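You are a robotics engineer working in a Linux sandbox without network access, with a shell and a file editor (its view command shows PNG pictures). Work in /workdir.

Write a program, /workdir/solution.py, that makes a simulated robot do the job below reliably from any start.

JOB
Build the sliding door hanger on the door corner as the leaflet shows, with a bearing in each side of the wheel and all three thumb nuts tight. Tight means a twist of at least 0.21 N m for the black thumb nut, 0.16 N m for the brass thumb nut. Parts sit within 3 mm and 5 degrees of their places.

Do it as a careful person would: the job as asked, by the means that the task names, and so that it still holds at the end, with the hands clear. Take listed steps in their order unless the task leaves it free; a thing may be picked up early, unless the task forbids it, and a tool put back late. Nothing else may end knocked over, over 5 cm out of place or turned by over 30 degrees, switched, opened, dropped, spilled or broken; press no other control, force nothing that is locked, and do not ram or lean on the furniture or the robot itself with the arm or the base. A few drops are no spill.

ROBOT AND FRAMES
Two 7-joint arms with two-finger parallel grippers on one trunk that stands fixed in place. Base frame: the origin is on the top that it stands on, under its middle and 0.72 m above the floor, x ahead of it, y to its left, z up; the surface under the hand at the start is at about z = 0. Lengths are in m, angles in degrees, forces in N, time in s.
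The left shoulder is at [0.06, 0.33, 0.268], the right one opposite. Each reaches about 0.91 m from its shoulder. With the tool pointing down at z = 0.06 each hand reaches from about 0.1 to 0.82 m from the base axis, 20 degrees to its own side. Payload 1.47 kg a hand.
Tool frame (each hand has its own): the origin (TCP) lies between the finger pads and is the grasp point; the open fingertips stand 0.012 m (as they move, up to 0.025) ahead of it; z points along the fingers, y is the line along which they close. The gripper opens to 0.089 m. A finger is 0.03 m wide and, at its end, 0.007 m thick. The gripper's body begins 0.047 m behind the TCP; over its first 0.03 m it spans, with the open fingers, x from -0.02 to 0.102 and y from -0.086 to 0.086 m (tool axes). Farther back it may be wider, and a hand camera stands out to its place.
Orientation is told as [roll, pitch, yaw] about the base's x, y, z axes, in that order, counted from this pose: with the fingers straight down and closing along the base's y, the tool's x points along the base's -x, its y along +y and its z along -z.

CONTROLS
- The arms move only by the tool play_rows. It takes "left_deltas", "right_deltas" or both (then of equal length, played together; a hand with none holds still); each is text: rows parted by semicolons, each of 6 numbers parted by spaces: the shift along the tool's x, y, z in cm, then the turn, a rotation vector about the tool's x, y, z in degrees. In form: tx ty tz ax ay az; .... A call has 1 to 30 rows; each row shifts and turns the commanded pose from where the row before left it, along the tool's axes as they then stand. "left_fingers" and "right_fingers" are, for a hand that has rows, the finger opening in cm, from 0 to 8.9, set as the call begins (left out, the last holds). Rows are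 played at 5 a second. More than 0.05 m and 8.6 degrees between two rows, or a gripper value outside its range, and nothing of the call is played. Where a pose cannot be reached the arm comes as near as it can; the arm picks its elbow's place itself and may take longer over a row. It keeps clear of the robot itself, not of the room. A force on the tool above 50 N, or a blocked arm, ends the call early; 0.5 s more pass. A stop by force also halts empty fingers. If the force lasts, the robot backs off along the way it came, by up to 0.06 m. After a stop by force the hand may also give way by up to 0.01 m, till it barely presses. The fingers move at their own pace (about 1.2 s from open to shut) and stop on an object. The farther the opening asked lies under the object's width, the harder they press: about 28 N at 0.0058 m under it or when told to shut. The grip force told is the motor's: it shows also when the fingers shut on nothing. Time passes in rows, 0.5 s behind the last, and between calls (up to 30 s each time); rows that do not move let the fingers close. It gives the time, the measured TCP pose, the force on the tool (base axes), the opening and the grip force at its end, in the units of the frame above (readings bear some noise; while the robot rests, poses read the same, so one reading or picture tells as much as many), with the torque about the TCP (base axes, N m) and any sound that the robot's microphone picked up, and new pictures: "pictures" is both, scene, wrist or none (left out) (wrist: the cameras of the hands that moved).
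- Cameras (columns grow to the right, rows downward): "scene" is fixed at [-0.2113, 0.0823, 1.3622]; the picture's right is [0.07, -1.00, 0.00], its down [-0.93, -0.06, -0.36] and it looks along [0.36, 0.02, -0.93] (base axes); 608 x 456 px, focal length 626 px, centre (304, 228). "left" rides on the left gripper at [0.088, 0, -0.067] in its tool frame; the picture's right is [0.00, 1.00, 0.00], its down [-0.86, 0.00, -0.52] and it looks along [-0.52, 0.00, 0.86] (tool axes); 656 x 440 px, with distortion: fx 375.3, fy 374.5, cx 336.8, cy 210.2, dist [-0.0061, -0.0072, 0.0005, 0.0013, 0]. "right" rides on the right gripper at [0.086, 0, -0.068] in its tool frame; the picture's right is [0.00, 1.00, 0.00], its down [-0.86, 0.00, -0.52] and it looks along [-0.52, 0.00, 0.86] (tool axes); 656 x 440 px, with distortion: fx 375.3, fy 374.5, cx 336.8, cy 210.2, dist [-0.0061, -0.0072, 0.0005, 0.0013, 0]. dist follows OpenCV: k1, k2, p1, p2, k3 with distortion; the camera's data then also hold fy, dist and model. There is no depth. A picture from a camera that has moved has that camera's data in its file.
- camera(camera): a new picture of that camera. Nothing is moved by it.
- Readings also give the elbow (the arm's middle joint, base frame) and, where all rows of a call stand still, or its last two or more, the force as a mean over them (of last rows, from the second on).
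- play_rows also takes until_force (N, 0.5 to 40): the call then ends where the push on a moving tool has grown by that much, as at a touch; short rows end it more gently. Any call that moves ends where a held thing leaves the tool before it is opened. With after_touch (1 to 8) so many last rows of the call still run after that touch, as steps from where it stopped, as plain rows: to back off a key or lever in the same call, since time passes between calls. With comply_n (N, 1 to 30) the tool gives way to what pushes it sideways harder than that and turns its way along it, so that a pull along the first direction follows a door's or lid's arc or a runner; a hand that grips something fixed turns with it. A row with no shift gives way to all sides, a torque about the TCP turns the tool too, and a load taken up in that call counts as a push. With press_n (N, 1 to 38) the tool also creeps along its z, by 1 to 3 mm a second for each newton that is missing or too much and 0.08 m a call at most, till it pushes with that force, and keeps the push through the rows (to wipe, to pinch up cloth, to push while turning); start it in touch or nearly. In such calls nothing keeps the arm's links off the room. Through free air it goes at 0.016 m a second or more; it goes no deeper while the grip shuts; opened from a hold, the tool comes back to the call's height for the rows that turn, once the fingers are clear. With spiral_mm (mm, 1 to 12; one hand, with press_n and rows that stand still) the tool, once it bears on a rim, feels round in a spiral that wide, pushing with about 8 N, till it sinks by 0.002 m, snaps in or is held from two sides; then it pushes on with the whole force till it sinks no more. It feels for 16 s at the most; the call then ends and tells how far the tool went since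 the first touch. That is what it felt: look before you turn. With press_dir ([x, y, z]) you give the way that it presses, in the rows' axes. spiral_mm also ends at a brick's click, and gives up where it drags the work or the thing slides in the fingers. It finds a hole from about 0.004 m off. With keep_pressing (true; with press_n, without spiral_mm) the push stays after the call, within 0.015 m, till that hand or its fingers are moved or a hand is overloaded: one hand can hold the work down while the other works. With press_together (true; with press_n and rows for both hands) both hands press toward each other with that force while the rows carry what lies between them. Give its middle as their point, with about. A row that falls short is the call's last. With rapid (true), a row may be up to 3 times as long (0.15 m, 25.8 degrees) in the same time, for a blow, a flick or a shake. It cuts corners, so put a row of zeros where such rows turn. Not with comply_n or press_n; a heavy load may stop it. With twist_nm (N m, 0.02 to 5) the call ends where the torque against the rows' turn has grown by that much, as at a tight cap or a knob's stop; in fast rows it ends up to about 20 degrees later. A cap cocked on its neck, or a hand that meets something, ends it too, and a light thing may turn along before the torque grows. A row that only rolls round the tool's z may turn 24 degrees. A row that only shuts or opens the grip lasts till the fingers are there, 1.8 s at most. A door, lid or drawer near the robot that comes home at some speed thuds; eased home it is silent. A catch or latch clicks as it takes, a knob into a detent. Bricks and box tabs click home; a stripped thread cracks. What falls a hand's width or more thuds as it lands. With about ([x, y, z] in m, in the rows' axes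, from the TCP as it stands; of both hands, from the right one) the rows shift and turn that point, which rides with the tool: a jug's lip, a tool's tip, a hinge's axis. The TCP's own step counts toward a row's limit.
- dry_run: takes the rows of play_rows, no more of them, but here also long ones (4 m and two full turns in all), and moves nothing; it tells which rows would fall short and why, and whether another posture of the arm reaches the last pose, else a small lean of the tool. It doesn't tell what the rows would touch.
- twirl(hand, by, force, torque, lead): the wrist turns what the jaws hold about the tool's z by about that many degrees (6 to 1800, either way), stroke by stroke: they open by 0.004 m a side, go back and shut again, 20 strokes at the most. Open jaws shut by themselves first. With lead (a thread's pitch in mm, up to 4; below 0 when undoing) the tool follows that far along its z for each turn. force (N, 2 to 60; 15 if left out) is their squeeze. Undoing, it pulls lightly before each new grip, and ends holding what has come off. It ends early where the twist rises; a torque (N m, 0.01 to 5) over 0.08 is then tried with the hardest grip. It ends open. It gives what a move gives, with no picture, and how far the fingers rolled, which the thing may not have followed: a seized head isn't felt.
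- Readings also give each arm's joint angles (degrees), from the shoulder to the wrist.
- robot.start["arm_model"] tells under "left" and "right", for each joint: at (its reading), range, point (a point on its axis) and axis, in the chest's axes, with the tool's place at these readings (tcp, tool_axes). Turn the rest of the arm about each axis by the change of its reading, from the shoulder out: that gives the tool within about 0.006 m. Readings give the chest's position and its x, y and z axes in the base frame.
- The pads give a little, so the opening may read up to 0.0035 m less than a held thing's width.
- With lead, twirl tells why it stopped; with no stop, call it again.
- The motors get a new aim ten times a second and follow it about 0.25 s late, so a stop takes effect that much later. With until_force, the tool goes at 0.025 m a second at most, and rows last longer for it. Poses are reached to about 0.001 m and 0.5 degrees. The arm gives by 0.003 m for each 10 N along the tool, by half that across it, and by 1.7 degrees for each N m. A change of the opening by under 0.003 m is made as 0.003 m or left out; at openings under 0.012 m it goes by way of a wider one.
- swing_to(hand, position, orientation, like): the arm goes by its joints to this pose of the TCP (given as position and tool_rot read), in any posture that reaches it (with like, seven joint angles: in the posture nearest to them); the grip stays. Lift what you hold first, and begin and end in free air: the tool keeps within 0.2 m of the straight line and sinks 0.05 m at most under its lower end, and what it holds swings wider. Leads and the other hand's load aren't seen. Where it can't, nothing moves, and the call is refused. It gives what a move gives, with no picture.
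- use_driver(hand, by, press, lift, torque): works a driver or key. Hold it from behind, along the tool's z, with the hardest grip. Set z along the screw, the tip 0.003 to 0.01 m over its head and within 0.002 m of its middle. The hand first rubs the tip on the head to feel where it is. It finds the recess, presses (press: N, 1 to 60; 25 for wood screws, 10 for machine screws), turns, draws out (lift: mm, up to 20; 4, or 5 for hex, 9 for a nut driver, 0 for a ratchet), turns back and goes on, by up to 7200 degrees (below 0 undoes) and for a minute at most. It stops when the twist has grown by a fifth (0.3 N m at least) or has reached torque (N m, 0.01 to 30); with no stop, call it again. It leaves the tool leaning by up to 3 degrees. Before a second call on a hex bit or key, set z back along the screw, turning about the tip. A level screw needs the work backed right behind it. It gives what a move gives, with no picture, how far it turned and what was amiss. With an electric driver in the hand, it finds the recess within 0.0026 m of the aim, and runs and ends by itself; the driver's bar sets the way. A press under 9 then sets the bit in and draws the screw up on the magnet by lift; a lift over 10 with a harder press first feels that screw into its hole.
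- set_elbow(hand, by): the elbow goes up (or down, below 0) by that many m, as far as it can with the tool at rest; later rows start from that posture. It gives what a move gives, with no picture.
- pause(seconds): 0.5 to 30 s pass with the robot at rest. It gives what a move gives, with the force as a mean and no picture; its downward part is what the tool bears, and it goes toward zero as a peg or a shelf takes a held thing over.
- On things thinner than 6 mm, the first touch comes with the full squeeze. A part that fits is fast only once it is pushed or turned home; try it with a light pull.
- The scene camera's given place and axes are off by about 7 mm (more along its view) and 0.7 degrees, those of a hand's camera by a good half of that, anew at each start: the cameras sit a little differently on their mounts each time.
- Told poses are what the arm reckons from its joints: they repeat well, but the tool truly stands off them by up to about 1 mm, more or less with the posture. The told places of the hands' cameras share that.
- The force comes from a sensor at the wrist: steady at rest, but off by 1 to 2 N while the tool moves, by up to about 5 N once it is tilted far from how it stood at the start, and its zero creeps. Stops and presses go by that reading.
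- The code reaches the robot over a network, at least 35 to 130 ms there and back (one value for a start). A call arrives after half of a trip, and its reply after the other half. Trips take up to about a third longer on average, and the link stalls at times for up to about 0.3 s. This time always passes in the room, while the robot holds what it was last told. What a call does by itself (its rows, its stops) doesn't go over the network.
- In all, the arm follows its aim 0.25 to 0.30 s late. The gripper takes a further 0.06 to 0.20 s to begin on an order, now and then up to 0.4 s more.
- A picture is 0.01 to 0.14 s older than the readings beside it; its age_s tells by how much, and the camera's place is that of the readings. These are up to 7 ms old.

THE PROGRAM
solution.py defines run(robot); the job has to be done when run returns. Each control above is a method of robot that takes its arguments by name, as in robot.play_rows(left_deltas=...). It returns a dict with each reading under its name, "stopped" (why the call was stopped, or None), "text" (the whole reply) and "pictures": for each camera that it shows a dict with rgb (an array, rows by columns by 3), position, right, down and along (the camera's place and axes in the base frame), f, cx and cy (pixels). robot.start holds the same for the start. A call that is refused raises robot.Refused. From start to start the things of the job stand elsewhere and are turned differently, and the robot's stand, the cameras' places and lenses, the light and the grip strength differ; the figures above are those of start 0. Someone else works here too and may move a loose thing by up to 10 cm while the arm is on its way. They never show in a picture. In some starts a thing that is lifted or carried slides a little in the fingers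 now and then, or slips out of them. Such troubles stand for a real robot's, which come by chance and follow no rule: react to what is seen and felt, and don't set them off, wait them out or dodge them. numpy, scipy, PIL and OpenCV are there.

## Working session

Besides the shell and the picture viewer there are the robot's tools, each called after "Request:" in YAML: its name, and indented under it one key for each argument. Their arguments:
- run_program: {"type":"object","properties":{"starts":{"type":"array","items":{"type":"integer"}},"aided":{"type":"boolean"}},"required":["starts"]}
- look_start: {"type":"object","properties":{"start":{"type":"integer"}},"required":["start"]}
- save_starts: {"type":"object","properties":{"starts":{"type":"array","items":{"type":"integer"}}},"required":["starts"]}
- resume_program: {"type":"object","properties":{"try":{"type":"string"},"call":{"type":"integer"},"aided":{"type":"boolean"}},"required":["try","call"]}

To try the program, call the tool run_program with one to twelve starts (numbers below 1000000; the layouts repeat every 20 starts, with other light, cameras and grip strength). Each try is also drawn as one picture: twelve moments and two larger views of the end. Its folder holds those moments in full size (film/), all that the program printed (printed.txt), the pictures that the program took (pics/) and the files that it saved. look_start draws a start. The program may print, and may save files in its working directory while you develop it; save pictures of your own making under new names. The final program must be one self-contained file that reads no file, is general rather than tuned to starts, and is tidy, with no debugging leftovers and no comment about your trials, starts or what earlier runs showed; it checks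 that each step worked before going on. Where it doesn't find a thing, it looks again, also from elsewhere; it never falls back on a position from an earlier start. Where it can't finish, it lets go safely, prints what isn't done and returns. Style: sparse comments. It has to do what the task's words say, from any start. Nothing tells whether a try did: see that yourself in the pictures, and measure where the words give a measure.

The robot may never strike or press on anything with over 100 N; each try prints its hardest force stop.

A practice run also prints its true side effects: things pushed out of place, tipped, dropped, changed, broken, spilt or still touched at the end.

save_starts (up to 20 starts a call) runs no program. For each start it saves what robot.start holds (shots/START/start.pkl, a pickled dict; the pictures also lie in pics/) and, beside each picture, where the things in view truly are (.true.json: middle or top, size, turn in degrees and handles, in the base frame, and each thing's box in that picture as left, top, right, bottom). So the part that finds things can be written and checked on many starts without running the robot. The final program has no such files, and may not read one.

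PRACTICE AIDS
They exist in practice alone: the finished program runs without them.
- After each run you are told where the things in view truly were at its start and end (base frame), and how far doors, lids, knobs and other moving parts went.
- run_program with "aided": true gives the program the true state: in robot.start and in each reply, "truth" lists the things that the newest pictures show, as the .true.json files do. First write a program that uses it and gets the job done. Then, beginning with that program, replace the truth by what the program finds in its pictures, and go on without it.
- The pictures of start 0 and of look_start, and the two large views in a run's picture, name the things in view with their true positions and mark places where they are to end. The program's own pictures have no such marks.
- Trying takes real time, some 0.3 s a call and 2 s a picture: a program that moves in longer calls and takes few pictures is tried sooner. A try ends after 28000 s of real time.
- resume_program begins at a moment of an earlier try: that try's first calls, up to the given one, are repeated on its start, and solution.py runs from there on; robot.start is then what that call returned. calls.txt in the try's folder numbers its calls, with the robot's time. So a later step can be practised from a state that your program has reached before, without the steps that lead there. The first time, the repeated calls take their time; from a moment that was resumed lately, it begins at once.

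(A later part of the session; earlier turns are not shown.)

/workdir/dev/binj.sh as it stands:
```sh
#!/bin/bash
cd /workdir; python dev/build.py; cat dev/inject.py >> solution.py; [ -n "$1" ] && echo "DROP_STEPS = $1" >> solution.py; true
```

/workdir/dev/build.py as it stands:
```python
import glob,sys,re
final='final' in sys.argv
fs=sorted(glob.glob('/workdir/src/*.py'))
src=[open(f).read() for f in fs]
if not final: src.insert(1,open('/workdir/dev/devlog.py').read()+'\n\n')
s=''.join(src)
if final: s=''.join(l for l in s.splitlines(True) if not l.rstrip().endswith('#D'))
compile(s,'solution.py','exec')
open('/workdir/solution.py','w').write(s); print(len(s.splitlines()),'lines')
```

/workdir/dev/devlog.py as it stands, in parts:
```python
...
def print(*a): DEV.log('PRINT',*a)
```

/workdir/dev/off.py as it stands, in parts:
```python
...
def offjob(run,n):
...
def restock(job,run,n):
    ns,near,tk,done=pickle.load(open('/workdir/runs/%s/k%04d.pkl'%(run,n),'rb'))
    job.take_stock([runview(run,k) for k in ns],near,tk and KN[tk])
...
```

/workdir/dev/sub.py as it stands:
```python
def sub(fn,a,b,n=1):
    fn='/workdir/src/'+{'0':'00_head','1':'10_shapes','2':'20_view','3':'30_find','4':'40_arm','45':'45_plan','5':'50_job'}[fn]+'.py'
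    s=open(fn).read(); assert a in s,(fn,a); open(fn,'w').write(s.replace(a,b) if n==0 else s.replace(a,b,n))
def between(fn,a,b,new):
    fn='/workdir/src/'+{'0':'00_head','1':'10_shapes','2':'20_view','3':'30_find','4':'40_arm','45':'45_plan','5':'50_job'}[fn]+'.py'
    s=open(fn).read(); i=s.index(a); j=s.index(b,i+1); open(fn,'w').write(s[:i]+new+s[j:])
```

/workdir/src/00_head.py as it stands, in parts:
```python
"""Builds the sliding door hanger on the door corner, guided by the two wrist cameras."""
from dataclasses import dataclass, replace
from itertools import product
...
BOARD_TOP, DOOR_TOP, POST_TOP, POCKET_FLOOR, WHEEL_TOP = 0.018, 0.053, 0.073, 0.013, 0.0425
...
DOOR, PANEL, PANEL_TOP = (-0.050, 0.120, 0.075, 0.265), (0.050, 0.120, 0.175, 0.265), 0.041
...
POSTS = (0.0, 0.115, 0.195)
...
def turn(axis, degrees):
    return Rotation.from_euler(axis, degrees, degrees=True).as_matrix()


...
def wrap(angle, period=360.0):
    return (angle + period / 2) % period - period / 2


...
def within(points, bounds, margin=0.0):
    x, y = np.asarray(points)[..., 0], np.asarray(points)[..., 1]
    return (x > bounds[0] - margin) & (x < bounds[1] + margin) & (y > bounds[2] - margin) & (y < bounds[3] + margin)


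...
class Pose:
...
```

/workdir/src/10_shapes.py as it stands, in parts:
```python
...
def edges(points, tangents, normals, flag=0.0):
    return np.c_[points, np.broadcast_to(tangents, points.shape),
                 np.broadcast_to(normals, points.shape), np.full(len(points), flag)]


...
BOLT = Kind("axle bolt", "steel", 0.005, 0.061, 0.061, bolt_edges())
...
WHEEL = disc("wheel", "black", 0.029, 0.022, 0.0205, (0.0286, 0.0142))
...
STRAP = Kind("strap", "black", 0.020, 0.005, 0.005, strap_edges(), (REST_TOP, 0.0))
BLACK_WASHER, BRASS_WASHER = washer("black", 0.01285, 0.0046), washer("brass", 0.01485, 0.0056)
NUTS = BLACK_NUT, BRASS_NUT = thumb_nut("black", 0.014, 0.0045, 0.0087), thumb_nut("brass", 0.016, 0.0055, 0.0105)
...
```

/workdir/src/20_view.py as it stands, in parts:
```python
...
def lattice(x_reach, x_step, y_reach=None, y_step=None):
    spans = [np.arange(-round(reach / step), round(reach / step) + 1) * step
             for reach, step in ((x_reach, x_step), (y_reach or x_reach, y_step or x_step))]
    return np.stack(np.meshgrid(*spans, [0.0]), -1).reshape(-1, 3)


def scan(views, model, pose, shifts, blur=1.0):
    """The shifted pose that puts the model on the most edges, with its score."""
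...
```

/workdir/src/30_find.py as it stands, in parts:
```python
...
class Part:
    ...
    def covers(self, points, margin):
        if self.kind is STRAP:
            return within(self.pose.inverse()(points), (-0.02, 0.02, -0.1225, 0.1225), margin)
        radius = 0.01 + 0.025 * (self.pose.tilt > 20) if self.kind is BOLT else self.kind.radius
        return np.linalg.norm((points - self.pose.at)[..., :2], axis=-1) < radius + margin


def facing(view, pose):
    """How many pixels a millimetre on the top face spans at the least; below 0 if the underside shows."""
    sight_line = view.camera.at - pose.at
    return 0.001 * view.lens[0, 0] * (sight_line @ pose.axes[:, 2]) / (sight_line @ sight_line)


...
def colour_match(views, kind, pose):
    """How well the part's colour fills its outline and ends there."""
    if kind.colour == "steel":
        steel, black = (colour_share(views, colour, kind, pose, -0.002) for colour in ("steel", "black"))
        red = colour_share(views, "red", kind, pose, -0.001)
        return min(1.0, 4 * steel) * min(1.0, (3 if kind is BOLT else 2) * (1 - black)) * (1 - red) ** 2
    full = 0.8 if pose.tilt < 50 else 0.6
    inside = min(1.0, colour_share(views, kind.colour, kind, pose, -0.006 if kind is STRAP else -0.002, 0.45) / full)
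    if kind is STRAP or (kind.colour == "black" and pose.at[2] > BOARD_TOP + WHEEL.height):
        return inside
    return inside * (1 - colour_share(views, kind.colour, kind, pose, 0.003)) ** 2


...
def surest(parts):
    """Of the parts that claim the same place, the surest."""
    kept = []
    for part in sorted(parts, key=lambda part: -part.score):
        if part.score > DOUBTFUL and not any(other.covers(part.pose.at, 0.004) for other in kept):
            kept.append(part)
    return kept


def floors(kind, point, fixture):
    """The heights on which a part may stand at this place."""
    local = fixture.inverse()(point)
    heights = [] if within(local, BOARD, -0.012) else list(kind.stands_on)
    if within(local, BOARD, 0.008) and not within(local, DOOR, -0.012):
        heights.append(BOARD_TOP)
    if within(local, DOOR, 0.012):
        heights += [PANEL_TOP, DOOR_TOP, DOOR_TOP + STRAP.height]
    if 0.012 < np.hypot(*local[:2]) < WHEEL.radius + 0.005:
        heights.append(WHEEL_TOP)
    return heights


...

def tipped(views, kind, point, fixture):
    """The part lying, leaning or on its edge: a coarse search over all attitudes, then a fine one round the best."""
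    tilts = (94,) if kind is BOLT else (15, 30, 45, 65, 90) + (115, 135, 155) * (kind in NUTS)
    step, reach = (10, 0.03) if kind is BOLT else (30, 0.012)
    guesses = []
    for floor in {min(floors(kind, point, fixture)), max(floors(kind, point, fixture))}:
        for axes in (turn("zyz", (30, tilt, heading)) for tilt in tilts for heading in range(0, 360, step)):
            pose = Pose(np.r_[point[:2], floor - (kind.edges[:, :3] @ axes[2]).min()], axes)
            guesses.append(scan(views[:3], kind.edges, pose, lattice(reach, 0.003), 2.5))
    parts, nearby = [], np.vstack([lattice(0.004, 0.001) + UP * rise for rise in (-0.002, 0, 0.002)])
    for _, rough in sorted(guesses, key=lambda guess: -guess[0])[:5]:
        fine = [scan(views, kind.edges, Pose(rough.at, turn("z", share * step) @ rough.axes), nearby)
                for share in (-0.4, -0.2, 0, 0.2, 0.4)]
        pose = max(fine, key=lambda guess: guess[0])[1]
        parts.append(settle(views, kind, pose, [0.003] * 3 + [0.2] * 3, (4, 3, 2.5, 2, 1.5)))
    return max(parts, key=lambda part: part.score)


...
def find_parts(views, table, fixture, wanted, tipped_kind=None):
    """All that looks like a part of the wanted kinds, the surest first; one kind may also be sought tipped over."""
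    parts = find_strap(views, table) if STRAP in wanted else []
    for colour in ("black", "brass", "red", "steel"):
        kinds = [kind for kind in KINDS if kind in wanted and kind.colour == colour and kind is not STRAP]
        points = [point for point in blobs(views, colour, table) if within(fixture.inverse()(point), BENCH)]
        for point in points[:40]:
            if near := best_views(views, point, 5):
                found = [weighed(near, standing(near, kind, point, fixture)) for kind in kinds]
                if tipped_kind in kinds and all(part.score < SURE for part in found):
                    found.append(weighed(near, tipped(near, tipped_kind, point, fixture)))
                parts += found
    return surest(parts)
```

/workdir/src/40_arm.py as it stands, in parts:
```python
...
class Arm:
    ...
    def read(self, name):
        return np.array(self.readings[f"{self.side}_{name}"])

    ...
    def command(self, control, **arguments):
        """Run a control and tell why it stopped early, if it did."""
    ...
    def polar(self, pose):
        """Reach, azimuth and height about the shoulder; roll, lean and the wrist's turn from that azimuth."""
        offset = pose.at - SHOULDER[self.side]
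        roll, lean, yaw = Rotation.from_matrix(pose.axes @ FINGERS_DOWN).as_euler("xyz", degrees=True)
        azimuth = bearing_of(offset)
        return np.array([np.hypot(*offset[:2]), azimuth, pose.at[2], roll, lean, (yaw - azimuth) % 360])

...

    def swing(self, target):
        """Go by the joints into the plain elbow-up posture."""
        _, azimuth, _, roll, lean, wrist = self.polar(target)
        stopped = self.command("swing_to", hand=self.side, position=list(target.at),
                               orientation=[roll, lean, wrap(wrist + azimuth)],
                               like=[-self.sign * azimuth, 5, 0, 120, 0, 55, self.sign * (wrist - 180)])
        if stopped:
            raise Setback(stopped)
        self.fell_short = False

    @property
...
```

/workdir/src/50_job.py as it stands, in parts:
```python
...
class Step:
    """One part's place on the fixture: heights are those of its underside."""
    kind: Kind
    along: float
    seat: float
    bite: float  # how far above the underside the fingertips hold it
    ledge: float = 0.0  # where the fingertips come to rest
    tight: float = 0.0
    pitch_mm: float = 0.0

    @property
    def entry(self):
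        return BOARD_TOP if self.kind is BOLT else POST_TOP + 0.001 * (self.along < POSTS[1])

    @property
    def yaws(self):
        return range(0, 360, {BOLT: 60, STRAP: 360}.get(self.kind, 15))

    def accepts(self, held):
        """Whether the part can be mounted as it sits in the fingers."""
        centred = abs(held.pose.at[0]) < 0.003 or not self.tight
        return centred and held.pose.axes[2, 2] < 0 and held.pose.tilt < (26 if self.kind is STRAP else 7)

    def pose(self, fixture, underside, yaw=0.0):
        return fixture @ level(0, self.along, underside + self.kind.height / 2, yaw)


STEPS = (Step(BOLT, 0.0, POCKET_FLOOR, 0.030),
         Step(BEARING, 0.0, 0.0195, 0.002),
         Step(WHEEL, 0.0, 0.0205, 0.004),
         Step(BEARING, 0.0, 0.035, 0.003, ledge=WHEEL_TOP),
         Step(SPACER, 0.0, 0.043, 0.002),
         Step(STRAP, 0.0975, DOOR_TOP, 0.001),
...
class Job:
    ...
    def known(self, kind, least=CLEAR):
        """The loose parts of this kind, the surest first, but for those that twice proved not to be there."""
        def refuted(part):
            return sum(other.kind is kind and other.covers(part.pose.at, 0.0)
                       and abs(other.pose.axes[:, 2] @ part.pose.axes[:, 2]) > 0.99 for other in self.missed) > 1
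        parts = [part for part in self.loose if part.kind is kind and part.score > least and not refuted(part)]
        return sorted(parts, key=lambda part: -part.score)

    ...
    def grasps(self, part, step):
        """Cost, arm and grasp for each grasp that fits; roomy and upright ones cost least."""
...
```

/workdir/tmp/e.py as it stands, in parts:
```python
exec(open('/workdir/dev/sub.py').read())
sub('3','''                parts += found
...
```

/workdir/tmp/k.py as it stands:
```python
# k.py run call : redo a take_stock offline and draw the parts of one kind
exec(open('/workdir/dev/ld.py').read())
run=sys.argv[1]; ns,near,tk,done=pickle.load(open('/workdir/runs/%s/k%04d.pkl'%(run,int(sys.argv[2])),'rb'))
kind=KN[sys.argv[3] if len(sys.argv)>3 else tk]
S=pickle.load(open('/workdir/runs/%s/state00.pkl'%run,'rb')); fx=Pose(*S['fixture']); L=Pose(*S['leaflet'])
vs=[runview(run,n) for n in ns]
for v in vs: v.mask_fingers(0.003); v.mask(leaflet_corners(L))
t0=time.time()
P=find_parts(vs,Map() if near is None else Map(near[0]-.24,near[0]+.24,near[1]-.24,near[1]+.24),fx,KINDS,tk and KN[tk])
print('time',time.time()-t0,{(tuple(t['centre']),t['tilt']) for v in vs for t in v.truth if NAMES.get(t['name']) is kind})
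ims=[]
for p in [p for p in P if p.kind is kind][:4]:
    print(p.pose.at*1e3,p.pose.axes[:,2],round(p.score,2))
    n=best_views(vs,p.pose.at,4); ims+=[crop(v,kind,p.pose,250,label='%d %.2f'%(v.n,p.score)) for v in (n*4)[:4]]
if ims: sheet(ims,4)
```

View /workdir/tmp/a.png

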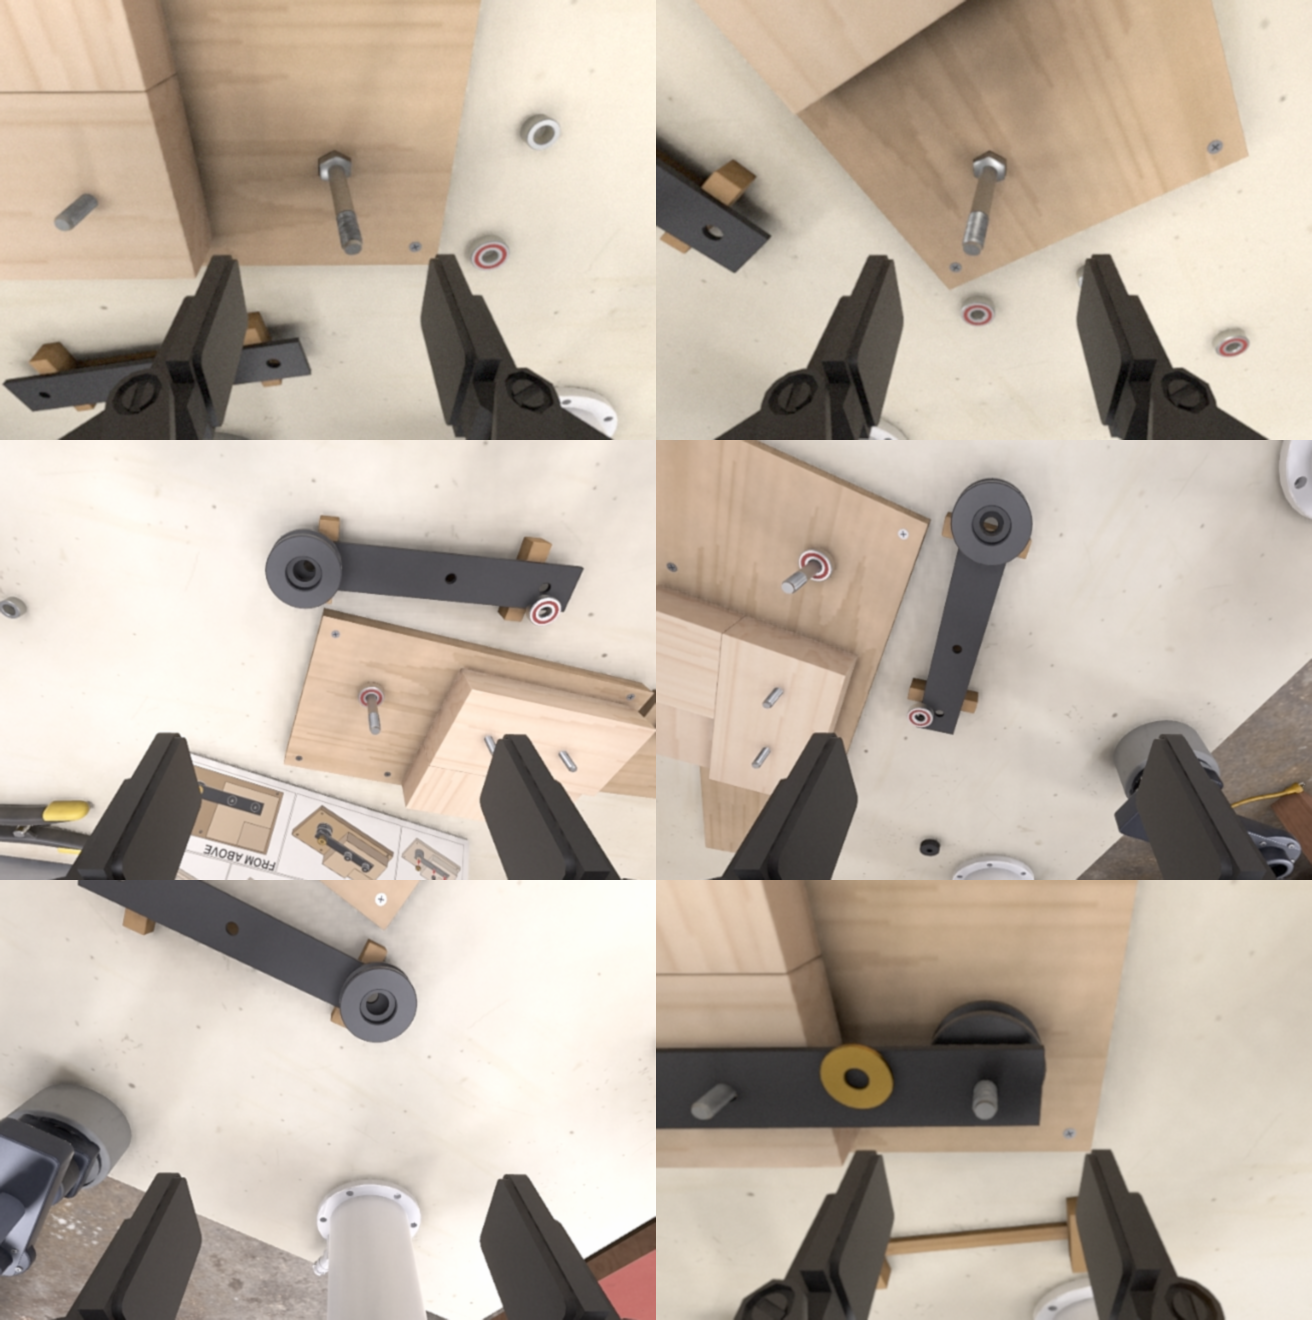

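```bash
cd /workdir && cat > tmp/e1.py <<'E'
exec(open('/workdir/dev/sub.py').read())
between('3','def tipped(views, kind, point, fixture):','    parts, nearby = [], np.vstack','''def tipped(views, kind, point, fixture):
    """The part lying, leaning or on top of something: a coarse search over all attitudes, then a fine one."""
    tilts = (16, 94) if kind is BOLT else (15, 30, 45, 65, 90) + (115, 135, 155) * (kind in NUTS)
    step, reach = (10, 0.03) if kind is BOLT else (30, 0.012)
    heights = floors(kind, point, fixture)
    rests = list(product({min(heights), max(heights)}, tilts, range(0, 360, step)))
    rests += product(np.arange(0.005, 0.07, 0.004), (0, 180) if kind in NUTS else (0,), (0,))
    guesses = []
    for floor, tilt, heading in rests:
        axes = turn("zyz", (30, tilt, heading))
        pose = Pose(np.r_[point[:2], floor - (kind.edges[:, :3] @ axes[2]).min()], axes)
        guesses.append(scan(views[:3], kind.edges, pose, lattice(reach, 0.003), 2.5))
''')
sub('3','''        heights += [PANEL_TOP, DOOR_TOP, DOOR_TOP + STRAP.height]
''','''        heights += [PANEL_TOP, DOOR_TOP]
    if within(local, (0, 0, POSTS[0], POSTS[-1]), STRAP.radius + 0.012):
        heights.append(DOOR_TOP + STRAP.height)
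''')
sub('3','''        return np.linalg.norm((points - self.pose.at)[..., :2], axis=-1) < radius + margin
''','''        return np.linalg.norm((points - self.pose.at)[..., :2], axis=-1) < radius + margin

    def rules_out(self, other):
        """Whether the other claims the same place; a part may lie on the strap, though."""
        low, high = sorted((self, other), key=lambda part: part.pose.at[2])
        on_strap = low.kind is STRAP and high.kind is not STRAP and high.floor > low.pose.at[2]
        return self.covers(other.pose.at, 0.004) and not on_strap
''')
sub('3','not any(other.covers(part.pose.at, 0.004) for other in kept)','not any(other.rules_out(part) for other in kept)')
sub('3','''        for point in points[:40]:
''','''        if tipped_kind in kinds and tipped_kind.colour == "black" and STRAP not in wanted:
            points[:0] = [fixture([0, along, 0.06]) for along in np.arange(0, 0.22, 0.024)]  # black on the black strap
        for point in points[:40]:
''')
between('4','    def swing(self, target):','    @property\n    def parking','''    def swing(self, target):
        """Go by the joints into the plain elbow-up posture, where there is a way."""
        _, azimuth, _, roll, lean, wrist = self.polar(target)
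        with suppress(Setback):
            self.command("swing_to", hand=self.side, position=list(target.at),
                         orientation=[roll, lean, wrap(wrist + azimuth)],
                         like=[-self.sign * azimuth, 5, 0, 120, 0, 55, self.sign * (wrist - 180)])
        self.fell_short = False

''')
sub('0','from dataclasses import','from contextlib import suppress\nfrom dataclasses import')
E
python tmp/e1.py; python tmp/k.py 035_start215 118 'axle bolt'; cp tmp/a.png tmp/b1.png;  python tmp/k.py 035_start203 346 wheel;  cp tmp/a.png tmp/b2.png; python tmp/k.py 035_start218 426 'brass washer'; python - <<'E'
import cv2,numpy as np
cv2.imwrite('/workdir/tmp/a.png',np.vstack([cv2.imread('/workdir/tmp/%s.png'%n) for n in('b1','b2','a')]))
E
cat src/45_plan.py
```

```text
time 37.4031183719635 {((0.343, -0.129, 0.045), 16)}
[ 344.16 -129.52   44.98] [-0.24 -0.14  0.96] 0.58
time 16.148831367492676 {((0.287, -0.165, 0.034), 0)}
[ 287.21 -165.37   34.23] [-0.02 -0.01  1.  ] 0.34
time 3.416149616241455 {((0.358, -0.171, 0.06), 0)}
[ 358.03 -171.46   59.87] [0. 0. 1.] 0.8
# ---- Keeping clear of things

MARGINS = (0.001, 0.002, 0.004, 0.008, 0.016)


def hand_points(opening, width):
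    """Points on the underside of the hand, with the space that the fingers sweep as they close to width."""
    def sheet(xs, ys, z):
        return [(x, side * y, z) for x in xs for y in ys for side in (-1, 1)]
    across, tip = np.linspace(-0.015, 0.015, 9), tip_length(width)
    return np.array(sheet(across, np.linspace(width / 2, opening / 2 + 0.007, 5), tip)
                    + sheet(across, [opening / 2 + 0.0105], tip - 0.01)
                    + sheet(across, [opening / 2 + 0.0125], tip - 0.016)
                    + sheet(across, [opening / 2 + 0.014], tip - 0.02)
                    + sheet(across, [opening / 2 + 0.024], tip - 0.045)
                    + sheet(np.linspace(-0.022, 0.022, 6), np.linspace(0, 0.086, 11), -0.04)
                    + sheet(np.linspace(0.03, 0.104, 10), np.linspace(0, 0.05, 7), -0.04)
                    + sheet([-0.045, 0.115], np.linspace(0, 0.05, 4), -0.075) + sheet([-0.055, 0.07], [0, 0.05], -0.2))


class Terrain:
    """A height map of all that stands on the table."""

    def __init__(self, fixture, leaflet, wood, parts, bumps):
        self.map = Map()
        self.spots = spots = np.dstack([self.map.xy, np.zeros_like(wood)])
        local = fixture.inverse()(spots)
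        layers = [TRAY_TOP * wood, BOARD_TOP * within(local, BOARD)]
        layers += [np.where(within(local, PANEL), PANEL_TOP, DOOR_TOP * within(local, DOOR))]
        layers += [1.0 * (local[..., 0] > WALL), TRAY_TOP * ~within(local, BENCH)]
        layers += [(POST_TOP + 0.001) * (np.hypot(local[..., 0], local[..., 1] - y) < 0.006) for y in POSTS[1:]]
        layers += [(2 * part.pose.at[2] - part.floor) * part.covers(spots, 0.0) for part in parts]
        layers += [bump[2] * (np.linalg.norm(self.map.xy - bump[:2], axis=2) < 0.003) for bump in bumps]
        if leaflet is not None:
            local = leaflet.inverse()(spots)
            slope = np.clip((local[..., 0] + 0.006) / np.tan(np.radians(LEAFLET_LEAN)), 0, LEAFLET_TOP + 0.005)
            layers.append(slope * within(local, (0, LEAFLET_DEPTH, -LEAFLET_HALF, LEAFLET_HALF), 0.006))
        layers += [0.05 * (np.linalg.norm(self.map.xy - at, axis=2) < PLINTH_RADIUS) for at in PLINTHS]
        self.heights = np.max(layers, axis=0).astype(np.float32)
        self.grown = {}

    def cells(self, points):
        cells = np.round((points[..., :2] - self.map.corner) / self.map.cell).astype(int)
        return tuple(np.moveaxis(np.clip(cells, 0, np.array(self.heights.shape) - 1), -1, 0))

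    def headroom(self, points, margin):
        """How far the points stay above whatever lies within margin of them."""
        if margin not in self.grown:
            size = 2 * int(margin / self.map.cell) + 1
            self.grown[margin] = cv2.dilate(self.heights, cv2.getStructuringElement(cv2.MORPH_ELLIPSE, (size, size)))
        return np.min(points[:, 2] - self.grown[margin][self.cells(points)])

    def leeway(self, points):
        """The widest margin that the points keep from everything, 0 if they touch something."""
        return max([0.0] + [margin for margin in MARGINS if self.headroom(points, margin) > -0.0001])

    def room(self, points, height):
        """How far each point lies from whatever rises above this height."""
        distances = cv2.distanceTransform((self.heights <= height).astype(np.uint8), cv2.DIST_L2, 5)
        return distances[self.cells(points)] * self.map.cell

    def free_spots(self, clearance):
        """Places on the bare table in front of the robot."""
        spots = self.spots[::10, ::10]
        return spots[within(spots, (0.17, 0.50, -0.50, 0.50)) & (self.room(spots, 0.0) > clearance)]

    def way_out(self, part):
        """The shortest free slide that leaves room for the fingers round a part's middle."""
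        ways, height = ring(1.0, 0.0)[:, :3] @ turn("z", part.pose.yaw).T, part.floor + 0.003
        slides = np.vstack([ways * reach for reach in (0.01, 0.02, 0.035, 0.05, 0.08, 0.12, 0.16, 0.2)])
        core = part.kind.edges[:, :3] - np.clip(part.kind.edges[:, :3], -0.003, 0.003)
        swept = part.pose(core) + np.linspace(slides / 6, slides, 6)[:, :, None]
        room = np.minimum(self.room(part.pose.at + slides, height), part.kind.radius + 0.025)
        blocked = (self.room(swept, height) == 0).mean((0, 2))
        return slides[np.argmax(room - 0.8 * blocked - 0.04 * np.linalg.norm(slides, axis=1))]


@dataclass
class Grasp:
    """The hand's yaw and lean, how far it holds the part off the pads' middle, and its opening on the way."""
    yaw: float
    lean: float = 0.0
    shift: float = 0.0
    opening: float = 0.0


def fitting_bite(part, lean, bite):
    """Only the pegs leave room under a part, and leaning fingers need all of a low part's height."""
    if abs(part.floor - PEG_SEAT) < 0.003:
        return bite
    low = part.pose.at[2] - part.floor < 0.01 and part.kind is not STRAP
    return 0.0003 if (lean and low) or part.pose.tilt > 20 else max(bite, 0.0003)


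def grasp_pose(part, grasp, bite):
    """The tool's pose with its lowest fingertip corner just above the floor; leaning, it holds near that corner."""
    kind, axes = part.kind, hand_pose((0, 0, 0), grasp.yaw, grasp.lean).axes
    aim = part.pose([0, 0, 0.015 if kind is BOLT and part.pose.tilt < 20 else 0])
    corner_height, slope = part.floor + fitting_bite(part, grasp.lean, bite), max(abs(axes[2, 0]), 1e-6)
    inset = (aim[2] - corner_height) * (0.45 / slope + 0.55 * slope)
    aim = aim + (np.sign(axes[2, 0]) * max(0.0, 0.015 - inset) + grasp.shift) * axes[:, 0]
    corner = aim[2] + tip_length(2 * kind.radius) * axes[2, 2] - 0.015 * slope
    return Pose(aim + axes[:, 2] * (corner_height - corner) / axes[2, 2], axes)


def square_grasps(part):
    """The grasps in which the fingers close squarely on the part."""
    if part.kind is STRAP:
        yaws = part.pose.yaw + np.array([90, 270]) if abs(part.pose.axes[2, 0]) < 0.2 else ()
        leans = (-8, 8, -13, 13, -18, 18, -23, 23)
    elif part.pose.tilt < 8:
        yaws, leans = range(0, 360, 5), (-8, -15, -20, -25, -30, -34)
    else:
        yaws = bearing_of(part.pose.axes[:, 2]) + np.array([0, 180])
        leans = (-34, -30, -20, -10, 10, 20, 30, 40, 50, 55, 60)
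    shifts = (0.0,) if part.kind in (BOLT, STRAP) else (0.0, -0.008, 0.008, -0.0115, 0.0115)
    return ([Grasp(yaw, 0, shift) for yaw in yaws for shift in shifts]
            + [Grasp(yaw, lean) for yaw in yaws[::1 + (len(yaws) > 2)] for lean in leans])


def squared(kind, grip):
    """A part's pose in the tool's frame once the pads have shut on it."""
    pitch, _, yaw = Rotation.from_matrix(grip.axes).as_euler("YXZ", degrees=True)
    return Pose(grip.at * [1, 0, 1], turn("YZ", (pitch, 90 * round(yaw / 90) if kind is STRAP else yaw)))


def righting(kind, axis):
    """The hand's lean that best stands up a part with this axis in the tool's frame, and the tilt that remains."""
    options = []
    for side in (1,) if kind in (BOLT, *NUTS) else (1, -1):
        wanted = np.degrees(np.arctan2(side * axis[0], -side * axis[2]))
        lean = np.clip(wanted, -34, 60 if kind is BOLT or wanted > 110 else 45)
        if kind is BOLT and abs(wanted - lean) > 10:
            lean = np.clip(wanted - 92 * np.sign(wanted), -34, 45)
        options.append((lean, abs(wanted - lean)))
    return min(options, key=lambda option: option[1])
```

View /workdir/tmp/a.png

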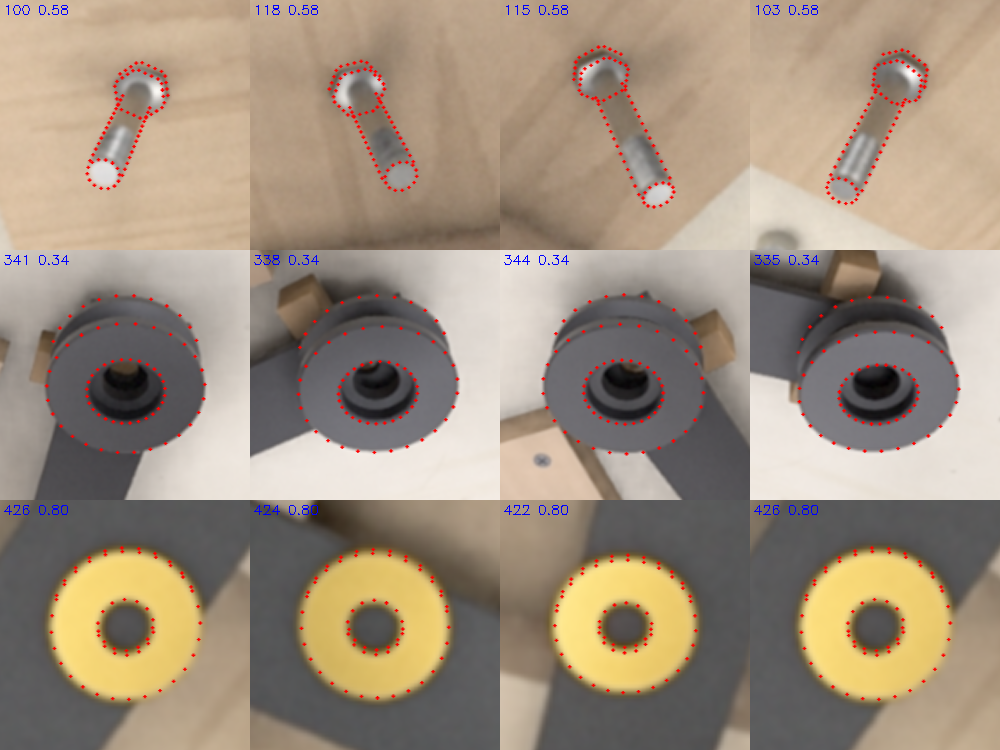

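```bash
cd /workdir && cat > tmp/e1.py <<'E'
exec(open('/workdir/dev/sub.py').read())
sub('3','''    if kind is STRAP or (kind.colour == "black" and pose.at[2] > BOARD_TOP + WHEEL.height):
        return inside
''','''    if kind is STRAP or (kind.colour == "black" and pose.at[2] > 0.031):  # up there it may lie on something black
        return inside
''')
E
python tmp/e1.py; python tmp/k.py 035_start203 346 wheel; cat dev/resume.py dev/resume_head.py; cat tmp/b3.py; echo ---; cat tmp/b4.py
```

```text
time 16.42800545692444 {((0.287, -0.165, 0.034), 0)}
[ 287.22 -165.39   34.25] [-0.02 -0.02  1.  ] 0.65
[16.32 10.1  39.19] [-0.72 -0.04  0.69] 0.41
# resume.py run done [body.py] : dev build that goes on from a saved state; prints the call to resume at
import sys,pickle,subprocess,base64,zlib
run,done=sys.argv[1],int(sys.argv[2])
subprocess.run(['python','/workdir/dev/build.py'])
raw=open('/workdir/runs/%s/state%02d.pkl'%(run,done),'rb').read()
body=open(sys.argv[3]).read() if len(sys.argv)>3 else '''
def run(robot):
    finish(restore(robot,0,0))
'''
open('/workdir/solution.py','a').write('\nimport base64,zlib\nSTATE=pickle.loads(zlib.decompress(base64.b64decode(%r)))\n'%base64.b64encode(zlib.compress(raw))+open('/workdir/dev/resume_head.py').read()+'\n'+body)
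print('resume at call',pickle.loads(raw)['n'])


def restore(robot, run_name, done):
    import pickle
    S = STATE
    robot = DEV.wrap(robot)
    job = Job(robot)
    for a in job.arms:
        A = S['arms'][a.side]
        a.eye.mount, a.eye.error, a.eye.zoom, a.eye.cast, a.bias, a.fixture = Pose(*A['mount']), Pose(*A['error']), A['zoom'], A['cast'], A['bias'], Pose(*A['fixture'])
        if a.side == S['arm']: job.arm = a
    job.fixture, job.leaflet = Pose(*S['fixture']), Pose(*S['leaflet'])
    shape = Map().xy.shape[:2]
    job.wood = np.unpackbits(S['wood'])[:shape[0] * shape[1]].reshape(shape).astype(bool)
    job.loose = [Part({k.name: k for k in KINDS}[n], Pose(*p), s) for n, p, s in S['loose']]
    job.done = list(STEPS[:S['done']])
    DEV.done(job, None)
    import shutil; shutil.copy('state%02d.pkl' % len(job.done), 'state00.pkl') if job.done else None
    return job


def finish(job, steps=12):
    global STEPS
    STEPS = STEPS[:len(job.done) + steps]
    job.survey = lambda: None
    job.build()
WALL_LIMIT=480
def run(robot):
    job=restore(robot,0,0)
    kind=STEPS[len(job.done)].kind
    job.loose=[p for p in job.loose if p.kind is not kind]
    job.last_place=job.arm.pose.at*[1,1,0]
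    finish(job,1)
---
def run(robot):
    job=restore(robot,0,0)
    kind=STEPS[len(job.done)].kind
    job.loose=[p for p in job.loose if p.kind is not kind]
    job.last_place=job.arm.pose.at*[1,1,0]
    job.at_post=True
    finish(job,1)
```

```bash
cd /workdir && python dev/resume.py 035_start215 0 tmp/b4.py
```

```text
1795 lines
resume at call 69
```

Request:
resume_program:
  try: "035_start215"
  call: 83
  aided: true

```text
start 215: the program ran to its end; ended at 256 s after 58 calls; force stops 0; side effects: none; picture: runs/036_start215/film.png
truly, at the start (base frame, m): axle bolt middle [0.388, -0.326, 0.03], turned 162.0 degrees; ball bearing middle [0.436, -0.364, 0.004], turned 174.0 degrees; ball bearing middle [0.279, -0.229, 0.004], turned 42.0 degrees; grooved wheel middle [0.341, -0.411, 0.011], turned 137.0 degrees; steel spacer middle [0.365, -0.24, 0.005], turned 50.0 degrees; hanger strap middle [0.168, 0.019, 0.021], turned -79.0 degrees; black washer middle [0.303, 0.369, 0.024], turned -95.0 degrees; black washer middle [0.299, 0.31, 0.024], turned -95.0 degrees; brass washer middle [0.294, 0.25, 0.024], turned -95.0 degrees; black thumb nut middle [0.36, 0.27, 0.018], turned 152.0 degrees; black thumb nut middle [0.505, 0.366, 0.006], turned 130.0 degrees; brass thumb nut middle [0.169, 0.26, 0.006], turned -49.0 degrees; leaflet middle [0.611, 0.095, 0.133], turned -80.0 degrees; washer board middle [0.338, 0.306, 0.014], turned -95.0 degrees; strap rest middle [0.168, 0.018, 0.009], turned -79.0 degrees
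truly, at the end (base frame, m): axle bolt middle [0.35, -0.125, 0.044], turned 150.0 degrees; ball bearing middle [0.436, -0.364, 0.004], turned 174.0 degrees; ball bearing middle [0.279, -0.229, 0.004], turned 42.0 degrees; grooved wheel middle [0.341, -0.411, 0.011], turned 137.0 degrees; steel spacer middle [0.365, -0.24, 0.005], turned 50.0 degrees; hanger strap middle [0.168, 0.019, 0.021], turned -79.0 degrees; black washer middle [0.303, 0.369, 0.024], turned -95.0 degrees; black washer middle [0.299, 0.31, 0.024], turned -95.0 degrees; brass washer middle [0.294, 0.25, 0.024], turned -95.0 degrees; black thumb nut middle [0.36, 0.27, 0.018], turned 152.0 degrees; black thumb nut middle [0.505, 0.366, 0.006], turned 130.0 degrees; brass thumb nut middle [0.169, 0.26, 0.006], turned -49.0 degrees; washer board middle [0.338, 0.306, 0.014], turned -95.0 degrees; tape measure middle [0.68, 0.45, 0.033], turned -101.0 degrees; spring clamp middle [0.702, -0.488, 0.012], turned -83.0 degrees
```

```bash
cd /workdir && awk '$3!="dry" && $3!="cmd"' runs/036_start215/log.txt | cut -c1-150 | tail -16; python dev/resume.py 035_start224 1 tmp/b4.py
```

```text
10 150 PRINT axle bolt: it is not seen at its place
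10 150 SETBACK axle bolt it is not seen at its place
16 157 stock [('axle bolt', [0.35, -0.126, 0.048], 0, 0.38)]
37 180 stock [('axle bolt', [0.344, -0.13, 0.044], 18, 0.61), ('axle bolt', [0.192, 0.019, 0.019], 90, 0.46), ('axle bolt', [0.194, -0.027, 0.007], 84
38 180 grasp axle bolt [0.3436 -0.1297 0.0443] right -152.8 20 0.0000 0.0240 cost 27.5 [0, 0]
40 216 confirm axle bolt v40 score 0.67 moved [-0.3, 0.2, -0.0] tilt 17.3 err [ 0.3 -0.5  0.3] tilt 18 dyaw 1.0
42 218 confirm axle bolt v42 score 0.65 moved [-0.1, -0.1, -0.0] tilt 17.3 err [ 0.2 -0.6  0.2] tilt 18 dyaw 0.2
47 230 held axle bolt v47 score 0.47 moved [-0.1, 0.0, 0.0] tilt 17.4 err [ 0.4  0.2 -0.2] tilt 18 dyaw 1.7
49 232 held axle bolt v49 score 0.45 moved [-0.3, -0.1, 0.0] tilt 0.2 err [ 0.5 -0.3 -0.3] tilt 0 dyaw -0.3
51 238 entry axle bolt 0 under -0.0020 off [-0.0003 -0.0000]
52 239 entry axle bolt 0 under -0.0021 off [-0.0003 0.0001]
54 248 spiral axle bolt under -0.0049 off [-0.0009 0.0007]
54 248 lower axle bolt short 0.0001 off [-0.0009 0.0007]
57 251 seated axle bolt v57 score 0.64 moved [-1.0, 0.4, -1.3] tilt 0.0 err [ 0.1 -0.1 -1.8] tilt 0 dyaw 0.0
57 251 DONE 1 axle bolt real 328
57 251 PRINT The hanger is built and its three thumb nuts are tight.
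1795 lines
resume at call 192
```

Request:
resume_program:
  try: "035_start224"
  call: 206
  aided: true

```text
start 224: the program ran to its end; ended at 484 s after 48 calls; force stops 0; side effects: none; picture: runs/037_start224/film.png
truly, at the start (base frame, m): axle bolt middle [0.279, -0.452, 0.03], turned -23.0 degrees; ball bearing middle [0.57, 0.048, 0.004], turned 121.0 degrees; ball bearing middle [0.43, -0.224, 0.004], turned -73.0 degrees; grooved wheel middle [0.238, -0.111, 0.011], turned 66.0 degrees; steel spacer middle [0.374, -0.368, 0.005], turned 77.0 degrees; hanger strap middle [0.219, 0.078, 0.021], turned -58.0 degrees; black washer middle [0.363, 0.41, 0.024], turned -93.0 degrees; black washer middle [0.36, 0.35, 0.024], turned -93.0 degrees; brass washer middle [0.357, 0.291, 0.024], turned -93.0 degrees; black thumb nut middle [0.295, 0.475, 0.006], turned 166.0 degrees; black thumb nut middle [0.186, 0.337, 0.006], turned -22.0 degrees; brass thumb nut middle [0.26, 0.289, 0.006], turned 9.0 degrees; washer board middle [0.4, 0.348, 0.014], turned -93.0 degrees; strap rest middle [0.219, 0.077, 0.009], turned -58.0 degrees
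truly, at the end (base frame, m): axle bolt middle [0.4, -0.075, 0.044], turned -150.0 degrees; ball bearing middle [0.57, 0.048, 0.004], turned 121.0 degrees; ball bearing middle [0.401, -0.075, 0.024], turned 15.0 degrees; grooved wheel middle [0.238, -0.111, 0.011], turned 66.0 degrees; steel spacer middle [0.374, -0.368, 0.005], turned 77.0 degrees; hanger strap middle [0.219, 0.078, 0.021], turned -58.0 degrees; black washer middle [0.363, 0.41, 0.024], turned -93.0 degrees; black washer middle [0.36, 0.35, 0.024], turned -93.0 degrees; brass washer middle [0.357, 0.291, 0.024], turned -93.0 degrees; black thumb nut middle [0.295, 0.475, 0.006], turned 166.0 degrees; black thumb nut middle [0.186, 0.337, 0.006], turned -22.0 degrees; brass thumb nut middle [0.26, 0.289, 0.006], turned 9.0 degrees; washer board middle [0.4, 0.348, 0.014], turned -93.0 degrees; tape measure middle [0.73, 0.5, 0.033], turned -101.0 degrees
```

```bash
cd /workdir && awk '$3!="dry"' runs/037_start224/log.txt | sed -E 's/\{[^}]*(until_force[^,}]*|spiral_mm[^,}]*)[^}]*\}/\1/; s/\{.*\}//; s/j \[[^]]*\]//' | cut -c1-190 | head -32
```

```text
2 0 DONE 1 None real 377
3 390  cmd r play_rows  [0.3996 -0.0745 0.1352] [-0.3, 0.1, 180.0] F [0.4, 0.0, -0.5] o 0.0459 0.1000   
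4 392  cmd r play_rows  [0.4005 -0.0736 0.1434] [0.2, 0.0, 180.0] F [0.3, 0.0, -0.2] o 0.0139 0.0000   
5 398  cmd r play_rows until_force': 5 [0.4004 -0.0736 0.1020] [0.2, 0.0, 179.9] F [0.4, -0.2, 1.1] o 0.0143 0.7000  STOP stopped in row 24 (right hand): the force on the tool changed by as 
6 399  cmd r play_rows until_force': 7 [0.4012 -0.0730 0.1017] [-0.1, 0.1, 180.0] F [0.3, 0.0, 1.7] o 0.0143 1.0  STOP stopped in row 4 (right hand): the force on the tool changed by as much
7 416  cmd r play_rows spiral_mm': 3 [0.4002 -0.0716 0.0669] [-0.5, 0.2, 179.7] F [0.0, 5.7, 4.1] o 0.0177 7.5   the right tool went since the first touch: [-0.0007, 0.0018, -0.0347]
8 417  cmd r play_rows  [0.4001 -0.0713 0.0668] [-0.4, 0.3, 179.7] F [0.8, 3.6, 1.2] o 0.0177 6.6   
9 418  cmd r play_rows  [0.4000 -0.0711 0.0667] [-0.2, 0.2, 179.7] F [0.5, 3.0, 1.8] o 0.0177 6.4   
10 419  cmd r play_rows  [0.4001 -0.0708 0.0666] [-0.1, 0.1, 179.7] F [0.5, 1.5, -0.1] o 0.0177 6.5   
11 421  cmd r play_rows until_force': 9 [0.4006 -0.0709 0.0547] [-0.5, 0.0, -179.7] F [-0.7, 4.9, 4.3] o 0.0177 6.6   
12 422  cmd r play_rows until_force': 11 [0.4008 -0.0711 0.0528] [-0.4, 0.1, -179.8] F [-0.5, 8.7, 5.6] o 0.0177 6.7   
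13 424  cmd r play_rows  [0.4008 -0.0710 0.0529] [-0.5, 0.1, -179.8] F [0.3, 0.1, 0.0] o 0.0272 0.0000   
14 426  cmd r play_rows  [0.3997 -0.0759 0.1235] [0.5, 0.0, -179.8] F [0.2, -0.2, -0.7] o 0.0272 0.0000   
15 426 seated bearing v15 score 0.00 moved [-0.0, 0.4, -0.5] tilt 0.0 err [  3.2 -25.8   1. ] tilt 180
16 428  cmd r play_rows  [0.4003 -0.0749 0.1346] [0.0, 0.1, 179.7] F [0.3, -0.1, -0.5] o 0.0598 0.1000   
17 428 seated bearing v17 score 0.00 moved [0.1, 0.2, 0.3] tilt 0.0 err [  3.4 -26.    1.8] tilt 180
18 432  cmd r play_rows  [0.4001 -0.0727 0.1349] [0.0, -0.3, -120.1] F [0.1, -0.1, -0.3] o 0.0598 0.0000   
19 432 seated bearing v19 score 0.00 moved [0.2, -0.1, 0.2] tilt 0.0 err [  3.4 -26.3   1.7] tilt 180
20 436  cmd r play_rows  [0.4009 -0.0749 0.1350] [0.0, -0.4, 130.1] F [0.4, 0.1, -0.5] o 0.0598 0.0000   
21 436 seated bearing v21 score 0.00 moved [0.2, 0.2, -0.7] tilt 0.0 err [  3.5 -26.    0.8] tilt 180
21 436 PRINT bearing: it is not seen at its place
21 436 SETBACK bearing it is not seen at its place
22 439  cmd r play_rows  [0.3989 -0.0748 0.2503] [0.1, 0.2, 116.9] F [0.4, -0.1, 0.0] o 0.0887 0.1000   
24 441  cmd r play_rows  [0.3987 -0.0749 0.2496] [0.3, 0.3, -142.9] F [0.2, 0.0, 0.0] o 0.0887 0.1000   
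26 442  cmd r play_rows  [0.3987 -0.0745 0.2502] [0.4, 0.2, -43.1] F [0.2, 0.0, -0.2] o 0.0887 0.1000   
27 442 stock [('bearing', [0.397, -0.047, 0.022], 0, 0.78), ('bearing', [0.57, 0.049, 0.004], 0, 0.66)]
28 442 grasp bearing [0.3973 -0.0472 0.0223] right 270 0 0.0000 0.0400 cost 16.3 [0, 0]
29 448  cmd r play_rows  [0.3973 -0.0468 0.1347] [-0.1, 0.2, -89.9] F [0.4, -0.1, -0.2] o 0.0401 0.1000   
30 448 confirm bearing v30 score 0.80 moved [-0.3, -0.4, 0.1] tilt 0.0 err [0.1 0.5 0.3] tilt 180
31 450  cmd r play_rows  [0.3970 -0.0477 0.0762] [0.0, -0.2, -90.2] F [0.3, -0.1, -0.3] o 0.0401 0.1000   
32 450 confirm bearing v32 score 0.84 moved [-0.0, -0.1, 0.1] tilt 0.0 err [0.  0.4 0.5] tilt 180
33 451  cmd r play_rows  [0.3964 -0.0475 0.0583] [0.1, 0.3, -89.7] F [0.4, 0.2, -0.4] o 0.0401 0.1000   
```

```bash
cd /workdir && cat > tmp/g2.py <<'E'
exec(open('/workdir/dev/off.py').read())
for run,st,call,kind in (('035_start203',2,346,WHEEL),('035_start218',6,426,BRASS_WASHER)):
    job=offjob(run,st); job.loose=[p for p in job.loose if p.kind is not kind]; restock(job,run,call)
    print([(p.kind.name,np.round(p.pose.at,3),round(p.score,2)) for p in job.loose])
    p=job.known(kind)[0]; G=sorted(job.grasps(p,STEPS[st]),key=lambda g:g[0]); print(p.floor,len(G),[(round(c),a.side,g) for c,a,g in G[:3]])
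E
python tmp/g2.py; dev/binj.sh
```

```text
[('black thumb nut', array([0.18, 0.28, 0.01]), np.float64(0.84)), ('spacer', array([ 0.4 , -0.41,  0.01]), np.float64(0.83)), ('brass thumb nut', array([0.36, 0.46, 0.01]), np.float64(0.8)), ('black thumb nut', array([0.6 , 0.23, 0.01]), np.float64(0.73)), ('black washer', array([0.36, 0.37, 0.02]), np.float64(0.73)), ('brass washer', array([0.37, 0.25, 0.02]), np.float64(0.73)), ('black washer', array([0.36, 0.31, 0.02]), np.float64(0.71)), ('strap', array([ 0.27, -0.06,  0.02]), np.float64(0.69)), ('wheel', array([ 0.29, -0.17,  0.03]), np.float64(0.65))]
0.022861023470023244 983 [(8, 'right', Grasp(yaw=215, lean=0, shift=0.0, opening=0.07200000000000001)), (8, 'right', Grasp(yaw=220, lean=0, shift=0.0, opening=0.07200000000000001)), (8, 'right', Grasp(yaw=210, lean=0, shift=0.0, opening=0.07200000000000001))]
[('brass washer', array([ 0.36, -0.17,  0.06]), np.float64(0.8)), ('black thumb nut', array([0.53, 0.17, 0.01]), np.float64(0.69)), ('black washer', array([0.26, 0.26, 0.02]), np.float64(0.69)), ('black washer', array([0.28, 0.2 , 0.02]), np.float64(0.67)), ('brass thumb nut', array([0.4 , 0.07, 0.01]), np.float64(0.64)), ('black thumb nut', array([0.3 , 0.31, 0.02]), np.float64(0.6))]
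0.057999999999999996 1035 [(8, 'right', Grasp(yaw=210, lean=0, shift=0.0, opening=0.0437)), (8, 'right', Grasp(yaw=205, lean=0, shift=0.0, opening=0.0437)), (8, 'right', Grasp(yaw=215, lean=0, shift=0.0, opening=0.0437))]
1795 lines
```

```bash
cd /workdir && grep -E 'stock|INJECT|grasp' runs/035_start203/log.txt | sed "s/'//g" | sed -E 's/\((black|brass)[^)]*\),?//g' | cut -c1-250 | head -12
```

```text
50 66 stock [ (spacer, [0.4, -0.412, 0.004], 0, 0.81),  (wheel, [0.158, -0.165, 0.01], 0, 0.79), (bearing, [0.491, -0.246, 0.004], 0, 0.74),    (bearing, [0.137, -0.006, 0.005], 0, 0.72),  (strap, [0.271, -0.064, 0.021], 1, 0.7), (axle bolt, [0.335, 
69 117 grasp axle bolt [0.3350 -0.2655 0.0307] right 195 0 0.0000 0.0240 cost 7.5 [0, 0]
82 143 INJECT axle bolt [0.3508 -0.2398 0.1110] [-0.0493 -0.1651] 20 -3
89 153 stock [(spacer, [0.399, -0.413, 0.004], 0, 0.82), (bearing, [0.491, -0.247, 0.004], 0, 0.78), (wheel, [0.158, -0.165, 0.011], 0, 0.72), (bearing, [0.137, -0.006, 0.004], 0, 0.57), (strap, [0.274, -0.083, 0.019], 6, 0.37), (spacer, [0.289, 0.00
110 180 stock [(bearing, [0.491, -0.247, 0.004], 0, 0.85), (spacer, [0.399, -0.413, 0.005], 0, 0.77), (wheel, [0.158, -0.165, 0.011], 0, 0.71), (axle bolt, [0.31, -0.208, 0.007], 85, 0.61), (bearing, [0.137, -0.006, 0.004], 0, 0.57), (strap, [0.274, 
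113 215 grasp axle bolt [0.3104 -0.2085 0.0072] left 337.0 -30 0.0000 0.0140 cost 215.6 [0, 0]
134 270 grasp axle bolt [0.1995 -0.0801 0.0305] left 110 0 0.0000 0.0240 cost 7.5 [0, 0]
155 314 grasp bearing [0.4909 -0.2466 0.0044] right 300 0 0.0000 0.0400 cost 17.8 [0, 0]
171 345 stock [(spacer, [0.399, -0.412, 0.005], 0, 0.83)]
186 366 stock [(spacer, [0.399, -0.413, 0.005], 0, 0.78), (bearing, [0.481, -0.251, 0.013], 90, 0.61), (bearing, [0.312, -0.117, 0.021], 60, 0.33)]
187 366 grasp bearing [0.1371 -0.0064 0.0050] right 255 0 0.0000 0.0400 cost 7.5 [0, 0]
198 394 stock [(strap, [0.271, -0.063, 0.021], 1, 0.85), (bearing, [0.186, 0.078, 0.004], 0, 0.83), (wheel, [0.158, -0.165, 0.011], 0, 0.73)]
```

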